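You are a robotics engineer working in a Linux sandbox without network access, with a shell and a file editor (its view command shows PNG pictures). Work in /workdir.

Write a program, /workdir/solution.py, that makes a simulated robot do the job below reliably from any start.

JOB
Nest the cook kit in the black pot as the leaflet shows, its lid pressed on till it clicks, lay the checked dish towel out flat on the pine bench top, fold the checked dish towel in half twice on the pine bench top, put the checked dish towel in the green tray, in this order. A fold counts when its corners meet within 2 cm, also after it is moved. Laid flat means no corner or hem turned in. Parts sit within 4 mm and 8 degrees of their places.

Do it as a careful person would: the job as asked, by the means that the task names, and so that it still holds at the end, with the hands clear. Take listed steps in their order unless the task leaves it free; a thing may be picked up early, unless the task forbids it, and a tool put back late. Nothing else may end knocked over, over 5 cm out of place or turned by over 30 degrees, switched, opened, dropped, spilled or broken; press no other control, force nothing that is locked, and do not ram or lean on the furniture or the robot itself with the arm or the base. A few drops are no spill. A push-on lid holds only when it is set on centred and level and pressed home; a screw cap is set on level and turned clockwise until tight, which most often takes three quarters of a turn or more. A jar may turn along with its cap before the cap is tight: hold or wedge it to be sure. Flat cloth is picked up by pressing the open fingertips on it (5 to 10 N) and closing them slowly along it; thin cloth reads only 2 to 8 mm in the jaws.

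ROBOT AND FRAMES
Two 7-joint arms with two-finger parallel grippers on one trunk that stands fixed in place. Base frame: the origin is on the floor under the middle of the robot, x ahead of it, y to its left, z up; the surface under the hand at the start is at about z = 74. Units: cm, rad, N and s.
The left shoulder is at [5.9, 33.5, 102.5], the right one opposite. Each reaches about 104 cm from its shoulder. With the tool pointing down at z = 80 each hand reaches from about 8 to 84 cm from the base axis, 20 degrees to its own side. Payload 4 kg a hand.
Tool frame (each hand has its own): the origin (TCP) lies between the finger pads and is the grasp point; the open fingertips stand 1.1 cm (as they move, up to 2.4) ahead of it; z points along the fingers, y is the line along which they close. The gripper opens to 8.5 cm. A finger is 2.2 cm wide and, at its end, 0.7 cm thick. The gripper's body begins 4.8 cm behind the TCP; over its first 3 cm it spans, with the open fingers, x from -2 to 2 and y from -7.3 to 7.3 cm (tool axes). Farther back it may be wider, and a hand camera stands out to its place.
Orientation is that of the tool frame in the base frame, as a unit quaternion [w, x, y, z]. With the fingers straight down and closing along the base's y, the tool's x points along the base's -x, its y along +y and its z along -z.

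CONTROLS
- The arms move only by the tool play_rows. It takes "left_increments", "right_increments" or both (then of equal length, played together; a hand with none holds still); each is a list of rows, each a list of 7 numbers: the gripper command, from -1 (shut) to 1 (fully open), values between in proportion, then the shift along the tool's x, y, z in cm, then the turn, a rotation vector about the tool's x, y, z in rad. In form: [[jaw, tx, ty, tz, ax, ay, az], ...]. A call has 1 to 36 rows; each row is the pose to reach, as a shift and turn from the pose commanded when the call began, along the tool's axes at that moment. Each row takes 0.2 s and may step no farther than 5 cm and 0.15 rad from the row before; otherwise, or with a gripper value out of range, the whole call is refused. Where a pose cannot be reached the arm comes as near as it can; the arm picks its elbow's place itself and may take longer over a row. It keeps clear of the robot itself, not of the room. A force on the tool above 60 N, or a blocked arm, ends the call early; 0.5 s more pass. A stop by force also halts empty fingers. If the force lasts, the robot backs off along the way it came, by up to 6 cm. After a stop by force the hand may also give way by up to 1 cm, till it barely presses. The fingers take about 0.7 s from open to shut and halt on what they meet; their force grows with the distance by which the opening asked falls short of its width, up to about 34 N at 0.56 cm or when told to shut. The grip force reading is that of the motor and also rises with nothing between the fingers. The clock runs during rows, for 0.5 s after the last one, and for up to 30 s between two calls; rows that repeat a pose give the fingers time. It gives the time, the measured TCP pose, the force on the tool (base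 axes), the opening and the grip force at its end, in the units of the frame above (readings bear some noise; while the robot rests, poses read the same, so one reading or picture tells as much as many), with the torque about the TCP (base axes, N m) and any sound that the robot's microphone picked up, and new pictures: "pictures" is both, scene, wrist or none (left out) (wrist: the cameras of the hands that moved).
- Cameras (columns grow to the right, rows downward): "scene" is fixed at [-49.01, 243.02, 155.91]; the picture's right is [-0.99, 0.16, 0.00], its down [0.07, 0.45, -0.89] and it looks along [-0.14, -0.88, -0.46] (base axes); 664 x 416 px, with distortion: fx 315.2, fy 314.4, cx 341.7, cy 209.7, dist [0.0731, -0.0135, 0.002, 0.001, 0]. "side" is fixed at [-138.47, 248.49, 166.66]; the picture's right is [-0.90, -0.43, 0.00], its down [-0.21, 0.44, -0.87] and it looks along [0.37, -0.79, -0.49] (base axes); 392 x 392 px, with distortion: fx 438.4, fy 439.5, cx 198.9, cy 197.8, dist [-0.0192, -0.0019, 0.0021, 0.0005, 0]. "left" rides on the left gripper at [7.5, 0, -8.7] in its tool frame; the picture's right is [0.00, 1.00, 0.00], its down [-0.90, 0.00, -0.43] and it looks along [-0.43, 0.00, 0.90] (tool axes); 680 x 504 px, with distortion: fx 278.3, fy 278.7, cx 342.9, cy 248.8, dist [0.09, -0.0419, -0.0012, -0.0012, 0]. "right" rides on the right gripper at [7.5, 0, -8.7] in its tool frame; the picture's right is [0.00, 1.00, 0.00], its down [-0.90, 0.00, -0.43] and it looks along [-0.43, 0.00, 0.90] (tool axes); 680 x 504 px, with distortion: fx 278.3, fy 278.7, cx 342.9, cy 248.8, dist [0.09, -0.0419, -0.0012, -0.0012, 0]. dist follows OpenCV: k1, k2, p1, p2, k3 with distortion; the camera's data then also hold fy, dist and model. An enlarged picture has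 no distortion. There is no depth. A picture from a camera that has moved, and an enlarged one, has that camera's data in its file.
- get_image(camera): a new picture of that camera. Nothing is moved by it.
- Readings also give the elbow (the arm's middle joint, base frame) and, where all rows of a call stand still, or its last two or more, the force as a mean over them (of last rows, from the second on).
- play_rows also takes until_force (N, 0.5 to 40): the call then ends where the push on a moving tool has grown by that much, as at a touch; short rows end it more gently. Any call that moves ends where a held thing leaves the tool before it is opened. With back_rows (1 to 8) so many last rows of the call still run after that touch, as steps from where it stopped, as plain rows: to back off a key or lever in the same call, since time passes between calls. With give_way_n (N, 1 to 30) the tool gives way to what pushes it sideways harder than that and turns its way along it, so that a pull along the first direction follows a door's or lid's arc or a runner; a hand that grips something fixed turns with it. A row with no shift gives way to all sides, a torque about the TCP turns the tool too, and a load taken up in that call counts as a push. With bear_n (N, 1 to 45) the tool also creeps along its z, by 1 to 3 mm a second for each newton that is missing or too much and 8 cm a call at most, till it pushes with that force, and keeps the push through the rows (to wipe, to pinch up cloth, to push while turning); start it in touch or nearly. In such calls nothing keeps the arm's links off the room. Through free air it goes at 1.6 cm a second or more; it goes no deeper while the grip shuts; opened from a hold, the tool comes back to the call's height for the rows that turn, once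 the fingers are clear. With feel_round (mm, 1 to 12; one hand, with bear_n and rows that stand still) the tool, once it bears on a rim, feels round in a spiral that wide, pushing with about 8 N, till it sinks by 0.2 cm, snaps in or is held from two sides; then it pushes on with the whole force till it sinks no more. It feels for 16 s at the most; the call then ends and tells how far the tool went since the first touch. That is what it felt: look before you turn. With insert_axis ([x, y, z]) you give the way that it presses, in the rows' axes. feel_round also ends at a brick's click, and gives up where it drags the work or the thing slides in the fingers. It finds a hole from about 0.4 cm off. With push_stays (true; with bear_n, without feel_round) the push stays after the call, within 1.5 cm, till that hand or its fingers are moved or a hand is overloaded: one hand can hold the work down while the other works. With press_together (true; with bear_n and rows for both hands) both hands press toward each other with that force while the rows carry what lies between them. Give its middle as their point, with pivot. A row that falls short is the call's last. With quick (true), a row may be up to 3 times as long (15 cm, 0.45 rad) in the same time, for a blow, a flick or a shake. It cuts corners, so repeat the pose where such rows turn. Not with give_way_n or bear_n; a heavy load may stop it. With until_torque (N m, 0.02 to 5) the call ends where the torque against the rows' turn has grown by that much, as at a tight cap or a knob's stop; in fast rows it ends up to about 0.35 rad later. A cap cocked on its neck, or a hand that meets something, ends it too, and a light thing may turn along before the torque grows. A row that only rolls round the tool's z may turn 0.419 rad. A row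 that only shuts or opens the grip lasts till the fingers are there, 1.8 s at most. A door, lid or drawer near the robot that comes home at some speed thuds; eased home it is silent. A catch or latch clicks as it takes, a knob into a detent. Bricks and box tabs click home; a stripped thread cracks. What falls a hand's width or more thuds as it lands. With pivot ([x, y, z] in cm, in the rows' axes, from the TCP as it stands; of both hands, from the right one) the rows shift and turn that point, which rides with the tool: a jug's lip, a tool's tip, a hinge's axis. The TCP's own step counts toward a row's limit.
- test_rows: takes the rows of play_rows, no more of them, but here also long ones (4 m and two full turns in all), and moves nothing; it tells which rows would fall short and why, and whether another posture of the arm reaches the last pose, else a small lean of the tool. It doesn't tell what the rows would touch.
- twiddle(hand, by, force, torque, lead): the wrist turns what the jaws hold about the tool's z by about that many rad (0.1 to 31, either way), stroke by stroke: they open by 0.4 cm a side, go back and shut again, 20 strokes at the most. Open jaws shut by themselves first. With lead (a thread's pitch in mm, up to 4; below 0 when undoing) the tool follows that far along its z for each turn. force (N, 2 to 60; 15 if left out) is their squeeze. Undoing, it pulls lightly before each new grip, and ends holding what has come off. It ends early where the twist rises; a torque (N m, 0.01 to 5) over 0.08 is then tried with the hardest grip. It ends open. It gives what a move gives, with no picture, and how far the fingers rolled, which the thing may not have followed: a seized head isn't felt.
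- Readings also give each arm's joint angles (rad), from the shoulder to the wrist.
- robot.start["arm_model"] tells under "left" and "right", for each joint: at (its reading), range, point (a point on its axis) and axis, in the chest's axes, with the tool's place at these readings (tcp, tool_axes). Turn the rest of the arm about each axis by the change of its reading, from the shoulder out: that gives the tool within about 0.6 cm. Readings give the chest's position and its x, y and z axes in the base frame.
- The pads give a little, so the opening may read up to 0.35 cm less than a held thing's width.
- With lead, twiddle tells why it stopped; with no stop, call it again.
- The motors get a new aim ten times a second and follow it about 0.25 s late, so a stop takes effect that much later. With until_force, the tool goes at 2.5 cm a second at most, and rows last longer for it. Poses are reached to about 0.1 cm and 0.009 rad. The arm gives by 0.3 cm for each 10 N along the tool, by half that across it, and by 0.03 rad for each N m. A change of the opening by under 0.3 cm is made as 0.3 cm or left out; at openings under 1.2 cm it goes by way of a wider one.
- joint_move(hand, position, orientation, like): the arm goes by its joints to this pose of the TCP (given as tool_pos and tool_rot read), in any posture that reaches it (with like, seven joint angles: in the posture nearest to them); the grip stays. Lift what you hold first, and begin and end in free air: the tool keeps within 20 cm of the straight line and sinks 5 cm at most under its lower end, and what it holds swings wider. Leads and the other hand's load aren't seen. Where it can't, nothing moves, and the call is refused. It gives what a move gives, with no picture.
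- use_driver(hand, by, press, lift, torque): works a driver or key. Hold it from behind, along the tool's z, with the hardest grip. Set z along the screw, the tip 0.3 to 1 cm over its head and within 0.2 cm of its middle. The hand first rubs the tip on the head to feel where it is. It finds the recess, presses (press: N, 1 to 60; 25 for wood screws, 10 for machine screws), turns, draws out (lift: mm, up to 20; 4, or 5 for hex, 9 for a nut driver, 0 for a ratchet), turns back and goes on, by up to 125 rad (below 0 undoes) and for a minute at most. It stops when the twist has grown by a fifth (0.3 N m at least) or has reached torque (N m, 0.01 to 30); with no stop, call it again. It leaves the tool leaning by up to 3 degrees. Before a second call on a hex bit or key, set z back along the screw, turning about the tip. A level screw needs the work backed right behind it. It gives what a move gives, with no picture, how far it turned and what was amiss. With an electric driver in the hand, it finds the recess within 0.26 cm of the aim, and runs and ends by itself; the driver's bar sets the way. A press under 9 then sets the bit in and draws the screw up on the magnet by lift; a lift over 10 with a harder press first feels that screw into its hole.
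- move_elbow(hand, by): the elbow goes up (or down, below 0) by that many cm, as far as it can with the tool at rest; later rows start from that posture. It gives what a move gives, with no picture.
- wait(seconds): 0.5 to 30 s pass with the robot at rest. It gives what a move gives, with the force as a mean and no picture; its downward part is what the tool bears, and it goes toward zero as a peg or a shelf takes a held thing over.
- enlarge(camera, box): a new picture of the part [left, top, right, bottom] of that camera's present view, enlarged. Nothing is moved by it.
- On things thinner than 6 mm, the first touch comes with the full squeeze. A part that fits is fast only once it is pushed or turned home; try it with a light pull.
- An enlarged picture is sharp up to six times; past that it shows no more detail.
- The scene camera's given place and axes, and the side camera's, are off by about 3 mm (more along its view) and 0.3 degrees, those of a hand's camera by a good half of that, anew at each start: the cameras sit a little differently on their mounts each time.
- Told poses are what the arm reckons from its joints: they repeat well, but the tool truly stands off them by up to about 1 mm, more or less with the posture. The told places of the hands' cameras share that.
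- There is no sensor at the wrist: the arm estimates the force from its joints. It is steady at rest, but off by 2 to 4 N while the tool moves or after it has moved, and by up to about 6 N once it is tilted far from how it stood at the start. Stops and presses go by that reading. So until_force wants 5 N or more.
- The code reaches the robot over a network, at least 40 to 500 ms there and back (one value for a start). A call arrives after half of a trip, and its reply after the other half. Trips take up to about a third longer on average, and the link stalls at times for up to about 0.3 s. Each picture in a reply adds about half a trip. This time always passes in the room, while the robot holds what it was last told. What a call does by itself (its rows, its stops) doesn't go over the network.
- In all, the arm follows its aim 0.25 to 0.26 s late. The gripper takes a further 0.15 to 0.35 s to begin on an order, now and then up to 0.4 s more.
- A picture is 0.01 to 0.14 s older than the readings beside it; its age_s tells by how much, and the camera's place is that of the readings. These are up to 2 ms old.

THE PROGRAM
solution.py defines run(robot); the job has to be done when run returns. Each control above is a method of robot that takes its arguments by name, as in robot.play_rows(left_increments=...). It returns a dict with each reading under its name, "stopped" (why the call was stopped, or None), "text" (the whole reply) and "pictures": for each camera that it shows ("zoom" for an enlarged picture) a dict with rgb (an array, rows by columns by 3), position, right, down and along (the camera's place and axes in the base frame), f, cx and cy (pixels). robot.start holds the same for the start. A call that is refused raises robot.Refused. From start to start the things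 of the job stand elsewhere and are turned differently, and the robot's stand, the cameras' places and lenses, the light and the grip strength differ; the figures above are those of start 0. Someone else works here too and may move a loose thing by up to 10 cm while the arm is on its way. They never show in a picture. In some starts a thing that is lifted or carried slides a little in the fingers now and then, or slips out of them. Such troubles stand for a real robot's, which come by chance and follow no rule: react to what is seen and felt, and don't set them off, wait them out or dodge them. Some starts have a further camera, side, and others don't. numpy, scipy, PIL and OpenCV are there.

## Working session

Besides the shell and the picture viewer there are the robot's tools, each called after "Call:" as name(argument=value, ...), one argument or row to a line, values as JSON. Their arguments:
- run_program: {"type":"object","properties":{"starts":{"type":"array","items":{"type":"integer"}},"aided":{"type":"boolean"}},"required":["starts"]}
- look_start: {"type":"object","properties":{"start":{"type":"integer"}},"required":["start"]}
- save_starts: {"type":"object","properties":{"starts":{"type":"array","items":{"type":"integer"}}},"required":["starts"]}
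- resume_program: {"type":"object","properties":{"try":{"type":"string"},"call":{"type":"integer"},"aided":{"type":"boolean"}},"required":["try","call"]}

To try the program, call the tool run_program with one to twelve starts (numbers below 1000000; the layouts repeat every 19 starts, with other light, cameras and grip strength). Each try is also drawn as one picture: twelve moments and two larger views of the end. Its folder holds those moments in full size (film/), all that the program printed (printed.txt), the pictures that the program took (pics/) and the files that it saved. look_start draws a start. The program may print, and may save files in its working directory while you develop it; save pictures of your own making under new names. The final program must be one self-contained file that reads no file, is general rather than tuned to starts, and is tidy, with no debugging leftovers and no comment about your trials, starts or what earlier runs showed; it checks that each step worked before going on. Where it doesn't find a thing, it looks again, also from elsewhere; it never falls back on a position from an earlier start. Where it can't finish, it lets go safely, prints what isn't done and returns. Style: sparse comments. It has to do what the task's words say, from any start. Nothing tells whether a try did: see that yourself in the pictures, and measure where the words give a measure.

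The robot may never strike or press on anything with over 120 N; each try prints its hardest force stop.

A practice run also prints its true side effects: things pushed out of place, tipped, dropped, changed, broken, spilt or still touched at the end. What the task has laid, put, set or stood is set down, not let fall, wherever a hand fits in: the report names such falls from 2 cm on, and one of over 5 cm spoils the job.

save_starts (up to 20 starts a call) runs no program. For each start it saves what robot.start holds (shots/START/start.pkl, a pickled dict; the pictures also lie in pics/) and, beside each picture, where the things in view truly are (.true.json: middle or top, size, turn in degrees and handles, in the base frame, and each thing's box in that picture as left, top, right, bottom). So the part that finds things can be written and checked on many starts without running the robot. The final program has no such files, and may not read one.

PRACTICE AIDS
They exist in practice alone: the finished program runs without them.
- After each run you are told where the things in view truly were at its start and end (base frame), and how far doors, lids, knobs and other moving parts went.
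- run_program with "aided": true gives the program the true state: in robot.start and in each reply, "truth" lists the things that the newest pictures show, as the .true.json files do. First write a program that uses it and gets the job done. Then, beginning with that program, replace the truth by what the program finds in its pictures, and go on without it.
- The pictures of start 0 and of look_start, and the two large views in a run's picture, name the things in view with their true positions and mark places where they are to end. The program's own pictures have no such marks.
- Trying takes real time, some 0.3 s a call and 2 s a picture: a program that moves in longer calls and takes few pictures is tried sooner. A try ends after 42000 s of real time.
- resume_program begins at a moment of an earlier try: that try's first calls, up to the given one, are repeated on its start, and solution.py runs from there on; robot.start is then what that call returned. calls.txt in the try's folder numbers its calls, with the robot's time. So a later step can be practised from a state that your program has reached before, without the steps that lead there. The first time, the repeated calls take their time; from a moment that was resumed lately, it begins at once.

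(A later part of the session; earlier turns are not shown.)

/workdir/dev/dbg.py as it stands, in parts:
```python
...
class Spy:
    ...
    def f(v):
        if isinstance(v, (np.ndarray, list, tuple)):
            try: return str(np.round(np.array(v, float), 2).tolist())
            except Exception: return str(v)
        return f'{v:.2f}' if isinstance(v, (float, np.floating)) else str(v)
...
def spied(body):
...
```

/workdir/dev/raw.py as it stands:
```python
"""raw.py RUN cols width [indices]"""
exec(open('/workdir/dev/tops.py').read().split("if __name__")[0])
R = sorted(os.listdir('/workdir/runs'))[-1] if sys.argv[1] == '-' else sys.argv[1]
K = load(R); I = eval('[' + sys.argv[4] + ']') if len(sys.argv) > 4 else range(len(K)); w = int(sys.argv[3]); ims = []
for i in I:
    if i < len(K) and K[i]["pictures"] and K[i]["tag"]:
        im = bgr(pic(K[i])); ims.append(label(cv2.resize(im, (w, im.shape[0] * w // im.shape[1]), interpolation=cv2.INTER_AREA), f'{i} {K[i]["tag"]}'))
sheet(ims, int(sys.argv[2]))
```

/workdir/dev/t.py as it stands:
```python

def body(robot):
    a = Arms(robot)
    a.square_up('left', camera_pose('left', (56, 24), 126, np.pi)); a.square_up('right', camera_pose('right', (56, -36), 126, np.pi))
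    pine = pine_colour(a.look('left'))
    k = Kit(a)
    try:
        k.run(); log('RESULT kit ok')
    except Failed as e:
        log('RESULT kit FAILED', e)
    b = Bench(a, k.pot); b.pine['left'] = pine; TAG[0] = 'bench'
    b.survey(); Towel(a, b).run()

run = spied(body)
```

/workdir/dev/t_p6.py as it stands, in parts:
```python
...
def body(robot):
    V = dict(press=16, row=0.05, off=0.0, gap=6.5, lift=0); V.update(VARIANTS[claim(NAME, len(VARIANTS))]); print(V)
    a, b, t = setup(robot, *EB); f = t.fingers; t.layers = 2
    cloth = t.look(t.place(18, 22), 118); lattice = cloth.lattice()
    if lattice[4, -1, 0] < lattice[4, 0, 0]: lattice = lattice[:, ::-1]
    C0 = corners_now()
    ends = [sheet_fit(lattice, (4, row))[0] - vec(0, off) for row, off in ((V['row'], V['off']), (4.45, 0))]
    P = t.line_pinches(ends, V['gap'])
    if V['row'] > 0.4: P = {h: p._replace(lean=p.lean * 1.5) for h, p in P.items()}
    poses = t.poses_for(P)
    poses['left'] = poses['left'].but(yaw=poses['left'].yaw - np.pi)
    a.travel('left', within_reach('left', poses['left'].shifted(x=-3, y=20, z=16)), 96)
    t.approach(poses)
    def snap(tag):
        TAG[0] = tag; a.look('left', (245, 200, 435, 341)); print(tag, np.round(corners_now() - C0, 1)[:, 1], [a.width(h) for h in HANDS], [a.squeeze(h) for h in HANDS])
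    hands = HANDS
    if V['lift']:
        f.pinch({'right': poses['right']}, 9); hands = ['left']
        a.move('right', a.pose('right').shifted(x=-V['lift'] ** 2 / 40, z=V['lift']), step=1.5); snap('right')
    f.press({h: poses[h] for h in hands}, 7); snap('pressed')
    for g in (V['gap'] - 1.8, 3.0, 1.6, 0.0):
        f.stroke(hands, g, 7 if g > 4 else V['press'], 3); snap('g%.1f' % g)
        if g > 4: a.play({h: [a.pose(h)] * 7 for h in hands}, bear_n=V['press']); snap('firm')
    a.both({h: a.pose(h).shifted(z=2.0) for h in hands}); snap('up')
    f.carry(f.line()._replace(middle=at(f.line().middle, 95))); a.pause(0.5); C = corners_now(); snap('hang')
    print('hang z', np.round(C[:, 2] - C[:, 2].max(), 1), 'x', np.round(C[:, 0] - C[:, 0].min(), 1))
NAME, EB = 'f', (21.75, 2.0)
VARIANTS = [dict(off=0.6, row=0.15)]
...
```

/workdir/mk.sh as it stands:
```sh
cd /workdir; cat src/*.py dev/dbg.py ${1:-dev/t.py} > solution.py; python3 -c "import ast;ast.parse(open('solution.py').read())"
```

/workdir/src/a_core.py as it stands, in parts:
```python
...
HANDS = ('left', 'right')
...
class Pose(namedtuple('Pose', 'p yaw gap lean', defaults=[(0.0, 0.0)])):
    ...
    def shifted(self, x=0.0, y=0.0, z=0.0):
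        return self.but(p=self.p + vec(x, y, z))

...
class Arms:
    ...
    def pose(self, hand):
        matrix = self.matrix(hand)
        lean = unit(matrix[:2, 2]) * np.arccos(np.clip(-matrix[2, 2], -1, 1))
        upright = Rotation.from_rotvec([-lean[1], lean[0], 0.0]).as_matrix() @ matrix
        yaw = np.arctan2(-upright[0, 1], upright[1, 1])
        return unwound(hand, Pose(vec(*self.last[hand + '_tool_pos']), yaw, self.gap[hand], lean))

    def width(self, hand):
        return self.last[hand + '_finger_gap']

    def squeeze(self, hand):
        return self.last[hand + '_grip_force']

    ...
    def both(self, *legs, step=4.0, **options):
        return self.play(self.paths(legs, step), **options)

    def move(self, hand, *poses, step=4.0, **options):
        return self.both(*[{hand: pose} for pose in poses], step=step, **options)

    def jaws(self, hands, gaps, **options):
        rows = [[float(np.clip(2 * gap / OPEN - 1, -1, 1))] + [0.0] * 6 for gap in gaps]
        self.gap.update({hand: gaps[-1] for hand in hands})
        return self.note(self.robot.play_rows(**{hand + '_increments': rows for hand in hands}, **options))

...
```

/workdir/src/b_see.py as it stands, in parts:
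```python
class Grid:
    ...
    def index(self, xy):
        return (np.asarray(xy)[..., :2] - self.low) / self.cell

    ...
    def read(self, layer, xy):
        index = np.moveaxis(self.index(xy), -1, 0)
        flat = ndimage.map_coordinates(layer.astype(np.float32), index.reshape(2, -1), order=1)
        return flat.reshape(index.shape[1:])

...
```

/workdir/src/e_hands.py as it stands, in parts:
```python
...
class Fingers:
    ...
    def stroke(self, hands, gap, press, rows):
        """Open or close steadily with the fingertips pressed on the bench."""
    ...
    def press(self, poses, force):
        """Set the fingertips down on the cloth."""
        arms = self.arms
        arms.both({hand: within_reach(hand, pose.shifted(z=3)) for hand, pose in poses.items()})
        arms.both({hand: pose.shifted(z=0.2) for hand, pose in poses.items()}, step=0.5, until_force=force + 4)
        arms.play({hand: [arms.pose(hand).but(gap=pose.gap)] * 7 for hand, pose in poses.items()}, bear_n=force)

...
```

View /workdir/v/o.png

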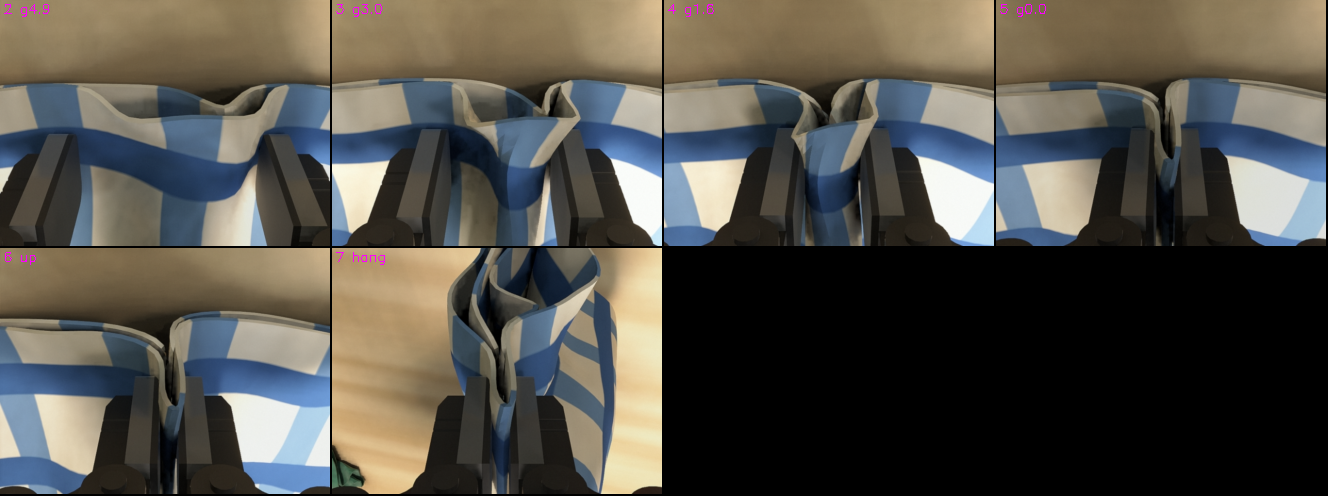

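```bash
cd /workdir && python3 - <<'EOF'
s = open('dev/t_p6.py').read()
a = s.index("    hands = HANDS\n"); b = s.index("    a.both({h: a.pose(h).shifted(z=2.0)")
s = s[:a] + """    f.press(poses, V['press']); hands = HANDS
    a.move('left', a.pose('left').shifted(y=0.2), bear_n=V['press']); snap('pressed')
    for g in (V['gap'] - 0.9, V['gap'] - 1.8, 1.0, 0.0):
        f.stroke(hands, g, V['press'], 2); snap('g%.1f' % g)
    for _ in range(3):
        if a.squeeze('left') > 15 and a.width('left') < 0.62: break
        a.jaws(['left'], [a.width('left') + 0.35, 0, 0, 0], bear_n=V['press']); snap('again')
""" + s[b:]
s = s.replace("(245, 200, 435, 341)", "(275, 240, 405, 336)")
s = s[:s.index("NAME, EB")] + """NAME, EB = 'i', (21.75, 2.0)
VARIANTS = [dict(off=0.55, row=0.15, gap=3.8, press=11)]
run = spied(body)
"""
open('dev/t_p8.py', 'w').write(s)
EOF
sh mk.sh dev/t_p8.py
```

```text
(no output)
```

Call:
resume_program(
  try="072_start120",
  call=231,
  aided=true,
)

```text
start 120: the program ran to its end; ended at 543 s after 36 calls; force stops 0; side effects: camp tray was pushed out of place; camp towel is still touched; picture: runs/089_start120/film.png
truly, at the start (base frame, cm): windscreen ring middle [52.2, 21.5, 77.7], turned -166.0 degrees; brass dish middle [29.2, 27.1, 75.9], turned 143.0 degrees; purple can stove middle [41.5, 24.5, 77.2], turned -90.0 degrees; orange flame cover middle [41.3, 7.5, 76.7], turned -90.0 degrees; white fuel measure middle [40.5, 16.2, 75.7], turned -90.0 degrees; billy lid middle [31.3, 10.0, 76.3], turned -90.0 degrees; checked dish towel middle [52.2, -15.7, 76.6], its own corners [[53.8, -29.5, 74.1], [48.5, -17.7, 74.1], [58.5, -6.3, 74.1], [48.2, -20.0, 77.8]], 16% lying open; pine bench top top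 [61.5, -20.5, 74.0], turned 90.0 degrees; camp tray top [43.7, -54.5, 74.4], turned -82.0 degrees; black billy pot middle [52.3, 8.8, 78.8], turned -90.0 degrees; cook kit board middle [42.5, 16.0, 75.0], turned -90.0 degrees; green tray middle [43.7, -54.5, 75.5], turned -82.0 degrees; cook kit leaflet middle [88.7, -26.8, 87.3], turned -91.0 degrees
truly, at the end (base frame, cm): billy lid middle [52.6, 8.7, 83.4], turned -90.0 degrees; checked dish towel middle [43.2, -22.0, 84.1], its own corners [[40.5, -30.2, 74.1], [45.6, -13.6, 74.1], [29.0, -20.9, 78.5], [29.8, -22.4, 78.8]], 14% lying open; pine bench top top [61.5, -20.5, 74.0], turned 90.0 degrees; camp tray top [38.7, -66.5, 74.4], turned -90.0 degrees; black billy pot middle [52.6, 8.7, 78.8], turned -90.0 degrees; cook kit leaflet middle [88.7, -26.8, 87.3], turned -91.0 degrees; green camp t-shirt middle [71.1, -56.0, 77.5], its own corners (two of the hem, then the upper outer ends) [[79.2, -56.5, 74.2], [71.6, -58.3, 74.1], [69.5, -46.2, 74.1], [77.2, -63.3, 74.3]], the middle of its top edge [61.9, -50.7, 74.2], 17% lying open; cook kit board middle [42.5, 16.0, 75.0], turned -90.0 degrees
{'press': 11, 'row': 0.15, 'off': 0.55, 'gap': 3.8, 'lift': 0}
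pressed [ 0.  -0.1  0.   0. ] [3.88, 3.88] [1.6, 0.7]
g2.9 [ 0.6 -0.5 -0.4  0.6] [2.87, 2.83] [2.4, 2.4]
g2.0 [ 0.8 -1.1 -0.9  0.8] [1.96, 1.99] [3.2, 4.2]
g1.0 [ 0.9 -1.1 -1.   1.4] [1.01, 1.01] [2.8, 4.2]
g0.0 [ 0.9 -1.1 -1.3  1.5] [0.63, 0.56] [5.8, 5.6]
again [ 0.9 -1.1 -1.6  1.4] [0.24, 0.56] [29.4, 5.3]
up [ 0.7 -1.  -1.6  1.3] [0.24, 0.21] [29.9, 30.3]
hang [  9.6  -9.5 -17.   16.8] [0.24, 0.21] [29.8, 30.9]
hang z [-4.7 -4.7 -0.3  0. ] x [11.5 16.6  0.   0.8]
```

```bash
cd /workdir && python3 dev/raw.py - 4 330 "*range(2,10)"
```

```text
(no output)
```

View /workdir/v/o.png

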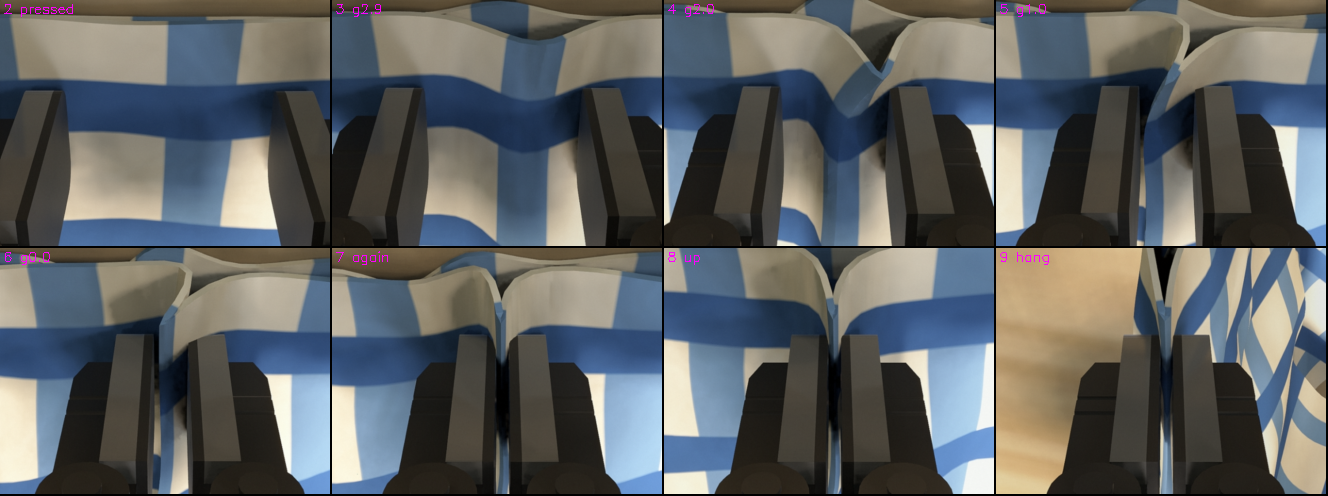

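```bash
cd /workdir && ls && wc -l src/*.py dev/*.py && cat src/g_towel.py
```

```text
all_truth.txt
dev
mk.sh
pics
runs
shots
solution.py
src
start0
v
   300 src/a_core.py
   125 src/b_see.py
   352 src/c_kit.py
   166 src/d_cloth.py
   139 src/e_hands.py
   114 src/f_bench.py
   411 src/g_towel.py
   241 dev/a_core_old.py
    32 dev/base0.py
   133 dev/dbg.py
    17 dev/keep.py
    13 dev/kitdata.py
     6 dev/lib.py
    66 dev/mock.py
    15 dev/mont.py
     7 dev/pics.py
     8 dev/raw.py
     7 dev/res.py
    30 dev/see.py
    19 dev/shear.py
     4 dev/sub.py
    14 dev/t.py
    38 dev/t_c1.py
    31 dev/t_c2.py
     7 dev/t_c3.py
    23 dev/t_c4.py
    23 dev/t_c5.py
    35 dev/t_c6.py
    26 dev/t_c7.py
    13 dev/t_c8.py
    19 dev/t_e1.py
    20 dev/t_e2.py
    36 dev/t_e3.py
    25 dev/t_e4.py
    14 dev/t_e5.py
    14 dev/t_f2.py
    30 dev/t_f3.py
    10 dev/t_kit.py
    21 dev/t_p1.py
    25 dev/t_p2.py
    27 dev/t_p3.py
    34 dev/t_p4.py
    21 dev/t_p5.py
    36 dev/t_p6.py
    40 dev/t_p7.py
    35 dev/t_p8.py
    21 dev/t_pinch.py
    19 dev/t_s1.py
    21 dev/t_s2.py
    24 dev/t_s3.py
    13 dev/t_s4.py
    28 dev/t_s5.py
    13 dev/t_s6.py
    17 dev/tagpics.py
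    19 dev/tipsel.py
    24 dev/tops.py
     6 dev/truth.py
   159 dev/xlib.py
     7 dev/zooms.py
  3193 total


# ---------------------------------------------------------------- the towel

# A pinch: where, the way its ridge runs, the opening, the hand's places and turns later on
# (None: the camera points against the ridge's way), how far it may turn to fit, and its lean along the ridge.
Pinch = namedtuple('Pinch', 'place ridge gap stations slack lean', defaults=[(), 0.7, 0.0])


class Towel:
    INSET = 3.0

    def __init__(self, arms, bench):
        self.arms, self.bench, self.fingers = arms, bench, Fingers(arms)
        self.place = bench.place
        self.random = np.random.default_rng(0)
        self.calibrated = False
        self.layers = 1
        self.obstacles = [(bench.pot, LID.radius, BOARD + LID.seat + 1.0), (bench.pot, 1.5, BOARD + 10.0)]

    # ------------------------------------------------------------ looking

    def cloth(self, hand, view, around=None, reach=9):
        low, high = (self.place(-4, LANE + 10), self.place(56, -6)) if around is None else (around - reach, around + reach)
        return Cloth(view, self.bench.pine.setdefault(hand, pine_colour(view)), low, high, self.arms.width(hand),
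                     BENCH + 0.25 * self.layers)

    def park(self):
        self.arms.travel('left', within_reach('left', Pose(at(self.place(14, -18), 104), 2.4, OPEN)), 96)

    def look(self, target=None, height=130):
        """The towel from above, with both hands free."""
        self.park()
        target = self.place(25, 24) if target is None else target
        cloth = self.cloth('right', self.bench.look('right', target, height))
        towel(TAG[0])
        return cloth

    def calibrate(self, hand, place):
        """Find a camera's mounting error from two opposite views of the flat towel."""
        views = []
        for turn in (-np.pi / 2, np.pi / 2):
            self.arms.travel(hand, within_reach(hand, Pose(at(place, BENCH + 11), easy_yaw(hand, place) + turn, OPEN)), 85)
            views.append(self.cloth(hand, self.arms.look(hand), place))
        shift = views[1].shift_from(views[0], place)
        if shift is not None and norm(shift) < 1.2:
            self.arms.mount[hand] -= self.arms.matrix(hand).T @ at(shift / 2, 0)

    def in_lane(self, places, margin=2.5):
        out, right = (np.asarray(places) - self.place(0, 0)).T * vec(1, -1).reshape(2, *[1] * (np.ndim(places) - 1))
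        return (out > margin - 0.5) & (out < 50 - margin) & (right > margin) & (right < LANE - margin)

    # ------------------------------------------------------------ taking hold

    def pose_for(self, hand, pinch):
        yaw = pinch.ridge
        if pinch.stations is not None:
            yaw = least_twisted(hand, yaw, [(pinch.place, 0.0), *pinch.stations])
        lean = pinch.lean * np.cos(yaw - pinch.ridge)
        return pinch_pose(hand, pinch.place, yaw, pinch.gap, self.obstacles, pinch.slack, lean)

    def poses_for(self, pinches):
        poses = {hand: self.pose_for(hand, pinch) for hand, pinch in pinches.items()}
        if any(pose is None for pose in poses.values()):
            raise Upset('out of reach')
        return poses

    def approach(self, poses):
        """Bring the open hands over their poses."""
        high = {hand: pose.shifted(z=16) for hand, pose in poses.items()}
        if len(poses) == 2:
            angle = angle_of(poses['left'].p - poses['right'].p)
            high = {hand: pose.but(lean=pose.lean + self.fingers.splay(hand, angle, 30, pose.p[2])) for hand, pose in high.items()}
        self.arms.both({hand: within_reach(hand, pose) for hand, pose in high.items()},
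                       {hand: within_reach(hand, pose.shifted(z=8)) for hand, pose in poses.items()})

    def aim(self, cloth, pinches, flat=True):
        """Go over the pinches and correct them from there; raises Upset if the cloth has moved meanwhile."""
        poses = self.poses_for(pinches)
        self.approach(poses)
        for hand, pinch in pinches.items():
            near = self.cloth(hand, self.arms.look(hand), pinch.place)
            shift = near.shift_from(cloth, pinch.place) if flat else np.zeros(2)
            if shift is None or near.grid.read(widened(near.grid, near.mask, 1.5), pinch.place[None])[0] < 0.5:
                raise Upset('moved')
            poses[hand] = poses[hand].shifted(*shift)
        aimed(poses)
        return poses

    def take(self, cloth, pinches, flat=True):
        """Pinch the cloth as it was seen."""
        poses = self.aim(cloth, pinches, flat)
        for attempt in range(3):
            for hand in self.fingers.pinch(poses, 9 + attempt):
                del poses[hand]
            if not poses:
                return
            gap = max(pose.gap for pose in poses.values())
            self.fingers.spread(list(poses), gap)
            poses = {hand: pose.but(gap=gap + 0.6) for hand, pose in poses.items()}
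        raise Upset('missed')

    def corner_pinch(self, corner, stations=()):
        inward = unit(corner.hems[0] + corner.hems[1])
        return Pinch(corner.tip + self.INSET * inward, angle_of(inward), 4.0, stations)

    def tip_pinch(self, cloth, outward, stations=()):
        """A pinch at the cloth's farthest tip this way."""
        points = cloth.points[self.in_lane(cloth.points, 1.0)]
        if len(points) < 200:
            raise Upset('not in view')
        tip = points[np.argmax(points @ outward)]
        inward = unit(points[np.linalg.norm(points - tip, axis=1) < 7].mean(0) - tip)
        return Pinch(tip + 2.6 * inward, angle_of(inward), 5.0, stations)

    def put_down(self):
        """Lay whatever is still held in the lane, and free both hands."""
        arms, fingers = self.arms, self.fingers
        holders = [hand for hand in HANDS if fingers.holding(hand)]
        if holders and max(fingers.tip(hand)[2] for hand in holders) < BENCH + 2:
            fingers.spread(holders, 4.0)
            holders = []
        for hand in HANDS:
            if hand not in holders[-1:]:
                arms.jaws([hand], [OPEN])
                arms.travel(hand, within_reach(hand, Pose(at(self.place(18, 26 - 44 * SIDE[hand]), 108), np.pi, OPEN)), 96)
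        for hand in holders[-1:]:
            start, end = self.place(24, 26 + 10 * SIDE[hand]), self.place(18, 26 - 16 * SIDE[hand])
            yaw = arms.pose(hand).yaw
            tips = at(fingers.tip(hand), 116), at(start, 122), at(end, BENCH + 8), at(end, BENCH + 2)
            for tip in tips:
                arms.move(hand, tip_pose(hand, tip, yaw, 0.0))
            arms.jaws([hand], [5.0] * 2)
            fingers.withdraw([hand], 14)

    # ------------------------------------------------------------ laying it flat

    def hand_over(self, holder):
        """Trail the hanging towel across the bench, take its last tip with the other hand, and stretch it."""
        arms, fingers, side = self.arms, self.fingers, SIDE[holder]
        other = HANDS[holder == 'left']
        arms.travel(other, within_reach(other, Pose(at(self.place(22, 24 + 40 * side), 112), np.pi, OPEN)), 96)
        start, end = self.place(15, 24 + 8 * side), self.place(15, 23 - 33 * side)
        turn = wrap(np.pi / 2 - arms.pose(holder).yaw, 0.0, np.pi)
        if twist(holder, end, arms.pose(holder).yaw + turn) > 2.5:
            turn = 0.0
        fingers.lead(holder, at(fingers.tip(holder) * 0.5 + at(start, 0) * 0.5, 108), at(start, 127), turn=turn)
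        arms.pause(0.8)
        fingers.lead(holder, at((start + end) / 2, 103), at(end, 96), step=2.5)
        TAG[0] = 'tip'
        cloth = self.cloth(other, self.bench.look(other, self.place(16, 26), 108))
        towel('tip')
        self.take(cloth, {other: self.tip_pinch(cloth, vec(0, -side))}, flat=False)
        fingers.carry(Line(at(self.place(20, 25.5), 108), np.pi / 2, 27.0))
        return fingers.stretch(norm(SIZE) - 6.5)

    def shake_out(self, cloth):
        """From any heap: get two opposite corners, then two neighbouring ones, and lay the towel by those."""
        arms, fingers = self.arms, self.fingers
        corners = [corner for corner in cloth.corners() if self.in_lane(corner.tip) and corner.flaw < 0.15]
        pinches = [self.corner_pinch(corner) for corner in corners]
        pinches += [self.tip_pinch(cloth, heading(angle)) for angle in np.pi / 2 + self.random.normal(0, 0.4) + np.arange(6)]
        pinches = [pinch for pinch in pinches if self.pose_for('left', pinch) is not None]
        if not pinches:
            raise Upset('out of reach')
        arms.travel('right', within_reach('right', Pose(at(self.place(22, 64), 112), np.pi, OPEN)), 96)
        self.take(cloth, {'left': pinches[0]}, flat=False)
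        for holder in ('left', 'right', 'left'):
            span = self.hand_over(holder)
            log('span', span); towel('stretched')
            if span > 45:
                break
            fingers.carry(fingers.line()._replace(span=26.0))
            arms.jaws([holder], [5.0] * 2)
        else:
            raise Upset('tangled')
        fingers.carry(Line(at(self.place(40, 25.5), 107), np.pi / 2, span - 0.5))
        arms.pause(0.8)
        fingers.carry(*[Line(at(self.place(out, 25.5), z), np.pi / 2, span - 0.5) for out, z in ((22, 87), (7, 79))], step=2.5)
        arms.jaws(['left'], [5.0] * 2)
        fingers.withdraw(['left'], 14)
        TAG[0] = 'tips'
        cloth = self.cloth('left', self.bench.look('left', self.place(26, 24), 112))
        towel('tips')
        held, stations = fingers.tip('right')[:2], [(self.place(0, 6), 0.7), (self.place(36, 6), 0.7)]
        corner = upper_corner(cloth.lattice(), cloth.corners())
        if corner is None or corner.tip[0] < held[0] + 10 or not self.in_lane(corner.tip):
            raise Upset('no free corner')
        log('  tips', corner.flaw)
        self.take(cloth, {'left': self.corner_pinch(corner, stations)})
        self.lay(np.argmax(np.array(corner.hems) @ (held - corner.tip)), 1)

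    def lay(self, hem, way):
        """Hang the towel from the held hem and draw it onto the bench, away from the robot (way 1) or toward it."""
        fingers = self.fingers
        right, depth = 5.3 + SIZE[hem] / 2, SIZE[1 - hem]

        def line(out, rise, span):
            return Line(at(self.place(out, right), BENCH + rise), np.pi / 2, span)

        fingers.carry(line(24, depth - 6, min(fingers.line().span, SIZE[hem] - 9)))
        span = fingers.stretch(SIZE[hem] - 6.3)
        style = pick('style', ['plain', 'back'])
        log('  lay', hem, way, span, style)
        if way > 0:
            end = depth + 1 - 4.0 * (hem == 0)
            fingers.carry(line(12, depth + 2, span), line(-4, depth + 2, span), line(-4, depth - 7, span))
        else:
            end = 6.0
            fingers.carry(line(36, depth + 2, span), line(48, depth + 1, span))
            self.arms.pause(1.0)
        if style == 'back':
            fingers.carry(line(end - 9 * way, 8, span), line(end + 0.5 * way, 3.5, span), line(end - 1.2 * way, 0.6, span + 0.3), step=2.0)
        else:
            fingers.carry(line(end - 11 * way, 8, span), line(end - 2 * way, 2, span), line(end, 0.6, span + 0.3), step=2.0)
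        fingers.spread(HANDS, 4.3, {hand: ((2.5 + 0.8 * (style == 'back')) * way, 2.2 * SIDE[hand]) for hand in HANDS})
        laid(hem, way, style)

    def best_hem(self, corners):
        """The two neighbouring corners to lay the towel by: (hem, way, pinches), or None."""
        options = []
        for a, b in permutations(corners, 2):
            for hem in (0, 1):
                along, length = unit(b.tip - a.tip), norm(b.tip - a.tip)
                inward = a.hems[1 - hem] + b.hems[1 - hem]
                if min(a.hems[hem] @ along, -b.hems[hem] @ along) < 0.8 or norm(inward) < 1.4 \
                        or not 0.72 < length / SIZE[hem] < 1.06:
                    continue
                way, turn = np.sign(across(along) @ -inward), wrap(np.pi / 2 - angle_of(-along))
                stations = [(self.place(out, 6), turn) for out in (0, 40)], [(self.place(out, 38), turn) for out in (0, 40)]
                pinches = {hand: self.corner_pinch(*pair) for hand, pair in zip(HANDS, zip((a, b), stations))}
                if abs(turn) < (2.0 if way > 0 else 1.0) and all(
                        self.in_lane(pinch.place, 2.0) and self.pose_for(hand, pinch) for hand, pinch in pinches.items()):
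                    cost = a.flaw + b.flaw + 0.03 * abs(turn) + 0.25 * (way < 0) - 0.03 * hem + self.random.normal(0, 0.02)
                    options.append((cost, hem, way, pinches))
        return min(options, key=lambda option: option[0])[1:] if options else None

    def lies_flat(self, cloth, lattice, tries):
        if lattice.shape[:2] != tuple(CHECKS):
            return False
        flaws = [corner.flaw for corner in sheet_corners(lattice, cloth.corners())]
        faults = np.isnan(lattice[..., 0]).sum() + 2 * cloth.short_stubs(lattice)
        log('  faults', faults, cloth.short_stubs(lattice), flaws)
        return faults <= 3 and max(flaws) < min(0.16 + 0.01 * tries, 0.23)

    def lay_out(self, cloth, lattice, tries):
        corners = cloth.corners()
        if lattice.shape[:2] == tuple(CHECKS):
            corners = sheet_corners(lattice, corners)
        choice = self.best_hem(corners) if tries % 5 < 4 and np.isfinite(lattice[..., 0]).sum() > 50 else None
        if choice:
            self.take(cloth, choice[2])
            self.lay(*choice[:2])
        else:
            self.shake_out(cloth)

    @staticmethod
    def diagonals(lattice):
        """The ends of the shorter diagonal of the flat towel, and by how much it is shorter."""
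        ends = [sheet_fit(lattice, cell * (CHECKS - 1))[0] for cell in np.array([(0, 0), (1, 1), (0, 1), (1, 0)])]
        short, long = sorted((ends[:2], ends[2:]), key=lambda pair: norm(pair[0] - pair[1]))
        return short, norm(long[0] - long[1]) - norm(short[0] - short[1])

    def pull_square(self, lattice):
        """Stroke the skewed towel outward along its shorter diagonal."""
        arms = self.arms
        ends, lack = self.diagonals(lattice)
        ends = dict(zip(HANDS, sorted(ends, key=lambda end: -end[1])))
        way = unit(ends['left'] - ends['right'])
        poses = self.poses_for({hand: Pinch(ends[hand] - 2.7 * SIDE[hand] * way, angle_of(way), 2.0, (), 1.2) for hand in HANDS})
        self.approach(poses)
        self.fingers.press(poses, 3)
        arms.both({hand: arms.pose(hand).shifted(*SIDE[hand] * way * (0.3 + 0.5 * lack)) for hand in HANDS}, step=0.3, bear_n=3)
        self.fingers.withdraw(HANDS)

    # ------------------------------------------------------------ folding

    def line_pinches(self, ends, gap):
        """Pinches at the two ends of a line, both ridges along it."""
        left, right = sorted(ends, key=lambda end: -end @ heading(0.75 * np.pi))
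        ridge, span = angle_of(left - right), norm(left - right)
        return {hand: Pinch(end, ridge, gap, None, 0.15, float(self.fingers.splay(hand, 0.0, span)[0]))
                for hand, end in zip(HANDS, (left, right))}

    def draw_on(self, y, depth, edge, end):
        """Lift the held crease, and draw what hangs from it over an edge (x, z) until it lies at the end (x, z)."""
        arms, fingers = self.arms, self.fingers
        here = fingers.line()
        closeups(arms)

        def line(x, z):
            return Line(vec(x, y, z), np.pi / 2, here.span)

        high = edge[1] + depth + 2
        lifted = here._replace(middle=at(here.middle, high))
        fingers.carry(lifted, line(edge[0] + 12, high), line(edge[0] - 3, high), step=2.5)
        arms.pause(0.8)
        folds('hang')
        fingers.carry(line(edge[0] - 3, high - 7), line(end[0] - 7, edge[1] + 4), line(end[0] - 1, end[1] + 1.5),
                      line(end[0], end[1] + 0.8), step=1.5)
        folds('laid')
        arms.jaws(HANDS, [2.0] * 2)
        arms.both({hand: arms.pose(hand).shifted(x=2.6) for hand in HANDS}, step=0.7)
        fingers.withdraw(HANDS)

    def fold(self, cloth, ends, gap, y, depth):
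        """Fold along the line between the ends."""
        self.take(cloth, self.line_pinches(ends, gap))
        self.draw_on(y, depth, (self.bench.edge, BENCH), (self.bench.edge + depth + 6, BENCH))

    def fold_first(self, cloth, lattice):
        TAG[0] = 'fold1'
        ends = [sheet_fit(lattice, (column, 5))[0] for column in (0, 8)]
        if not self.calibrated:
            self.calibrated = True
            for hand in HANDS[::-1]:
                self.calibrate(hand, self.place(18, 26 - 12 * SIDE[hand]))
                self.fingers.withdraw([hand], 12)
                self.arms.travel(hand, within_reach(hand, Pose(at(self.place(18, 26 - 26 * SIDE[hand]), 100), np.pi, OPEN)), 96)
            log('mounts', self.arms.mount['left'], self.arms.mount['right'])
        self.fold(cloth, ends, pick('gap1', [4.0, 4.8]), min(self.bench.board - 24, -14), SIZE[1] / 2)
        self.layers = 2

    def fold_second(self, cloth, lattice):
        TAG[0] = 'fold2'
        if lattice[4, -1, 0] < lattice[4, 0, 0]:
            lattice = lattice[:, ::-1]
        ends = [sheet_fit(lattice, (4, row))[0] for row in (0.05, 4.45)]
        self.fold(cloth, ends, 6.5, min(self.bench.board - 14.5, -6), SIZE[0] / 2)
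        self.layers = 4

    def halved(self, cloth, lattice):
        folds('fold1'); log('  outline', cloth.outline()[2])
        return lattice.shape[0] == 9 and lattice.shape[1] in (5, 6)

    def quartered(self, cloth):
        quad('quartered'); log('  outline', cloth.outline()[2])
        return abs(cloth.outline()[2] - SIZE / 2).max() < 4

    def inspect(self, cloth):
        middle, onward, (depth, width) = cloth.outline()
        stack = middle - onward * (depth / 2 - 2) + across(onward) * (width / 2 - 2)
        TAG[0] = 'stack'
        self.bench.look('right', stack, 96)
        self.arms.look('right', (170, 30, 510, 282))

    # ------------------------------------------------------------ into the tray

    def stow(self, cloth):
        """Pinch up all the layers between both hands and draw them over the tray's rim."""
        TAG[0] = 'stow'
        arms, fingers, tray = self.arms, self.fingers, self.bench.tray
        middle, onward, (depth, width) = cloth.outline()
        gap, inset, force = pick('stow', [(6.6, 5.9, 10), (6.5, 3.6, 9)])
        ridge = middle + onward * (depth / 2 - inset)
        poses = self.aim(cloth, self.line_pinches([ridge + side * across(onward) * (width / 2 - 2.6) for side in (1, -1)], gap))
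        if len(fingers.pinch(poses, force, OPEN)) < 2:
            raise Upset('missed')
        quad('pinched')
        here, rim, high = fingers.line(), tray.centre[0] - TRAY_SIDE / 2, TRAY_RIM + depth - inset
        end = tray.centre[0] + 10 - inset

        def line(x, z):
            return Line(vec(x, tray.centre[1], z), np.pi / 2, here.span)

        fingers.carry(here._replace(middle=at(here.middle[:2] - 6 * onward, high)), line(rim + 12, high), line(rim - 2, high), step=2.5)
        arms.pause(0.8)
        fingers.carry(line(rim - 2, high - 2), line(end - 7, TRAY_RIM + 5), line(end + 1, TRAY_FLOOR + 4), line(end, TRAY_FLOOR + 0.8), step=1.5)
        quad('laid')
        fingers.spread(HANDS, gap + 1.2)

    def run(self):
        self.park()
        self.bench.bring_tray(LANE)
        tries, pulls = 0, 0
        for _ in range(40):
            TAG[0] = 'state'
            cloth = self.look() if self.layers == 1 else self.look(self.place(18, 22), 118)
            lattice = cloth.lattice()
            log('  sees', lattice.shape[:2], np.isfinite(lattice[..., 0]).sum())
            try:
                if self.layers == 4 and self.quartered(cloth):
                    self.inspect(cloth)
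                    self.bench.bring_tray(self.bench.board - cloth.points[:, 1].min() + 3.5)
                    TAG[0] = 'before'
                    self.stow(self.look(cloth.outline()[0], 112))
                    TAG[0] = 'stowed'
                    view = self.bench.look('right', self.bench.tray.centre, 112) if not self.park() else None
                    quad('stowed')
                    self.inspect(self.cloth('right', view, self.bench.tray.centre, 15))
                    self.bench.return_tray()
                    self.look(self.bench.tray.centre, 112); quad('final')
                    return
                elif self.layers == 2 and self.halved(cloth, lattice):
                    self.fold_second(cloth, lattice)
                elif self.lies_flat(cloth, lattice, tries):
                    shape('flat'); log('  lack', self.diagonals(lattice)[1])
                    if pulls < 2 and self.diagonals(lattice)[1] > 0.7:
                        pulls += 1
                        self.pull_square(lattice)
                    else:
                        self.fold_first(cloth, lattice)
                else:
                    self.layers, pulls = 1, 0
                    tries += 1
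                    if tries > 7: break
                    self.lay_out(cloth, lattice, tries - 1)
            except Upset as upset:
                log('UPSET', upset)
                self.put_down()
        raise Failed('the towel is not folded')
```

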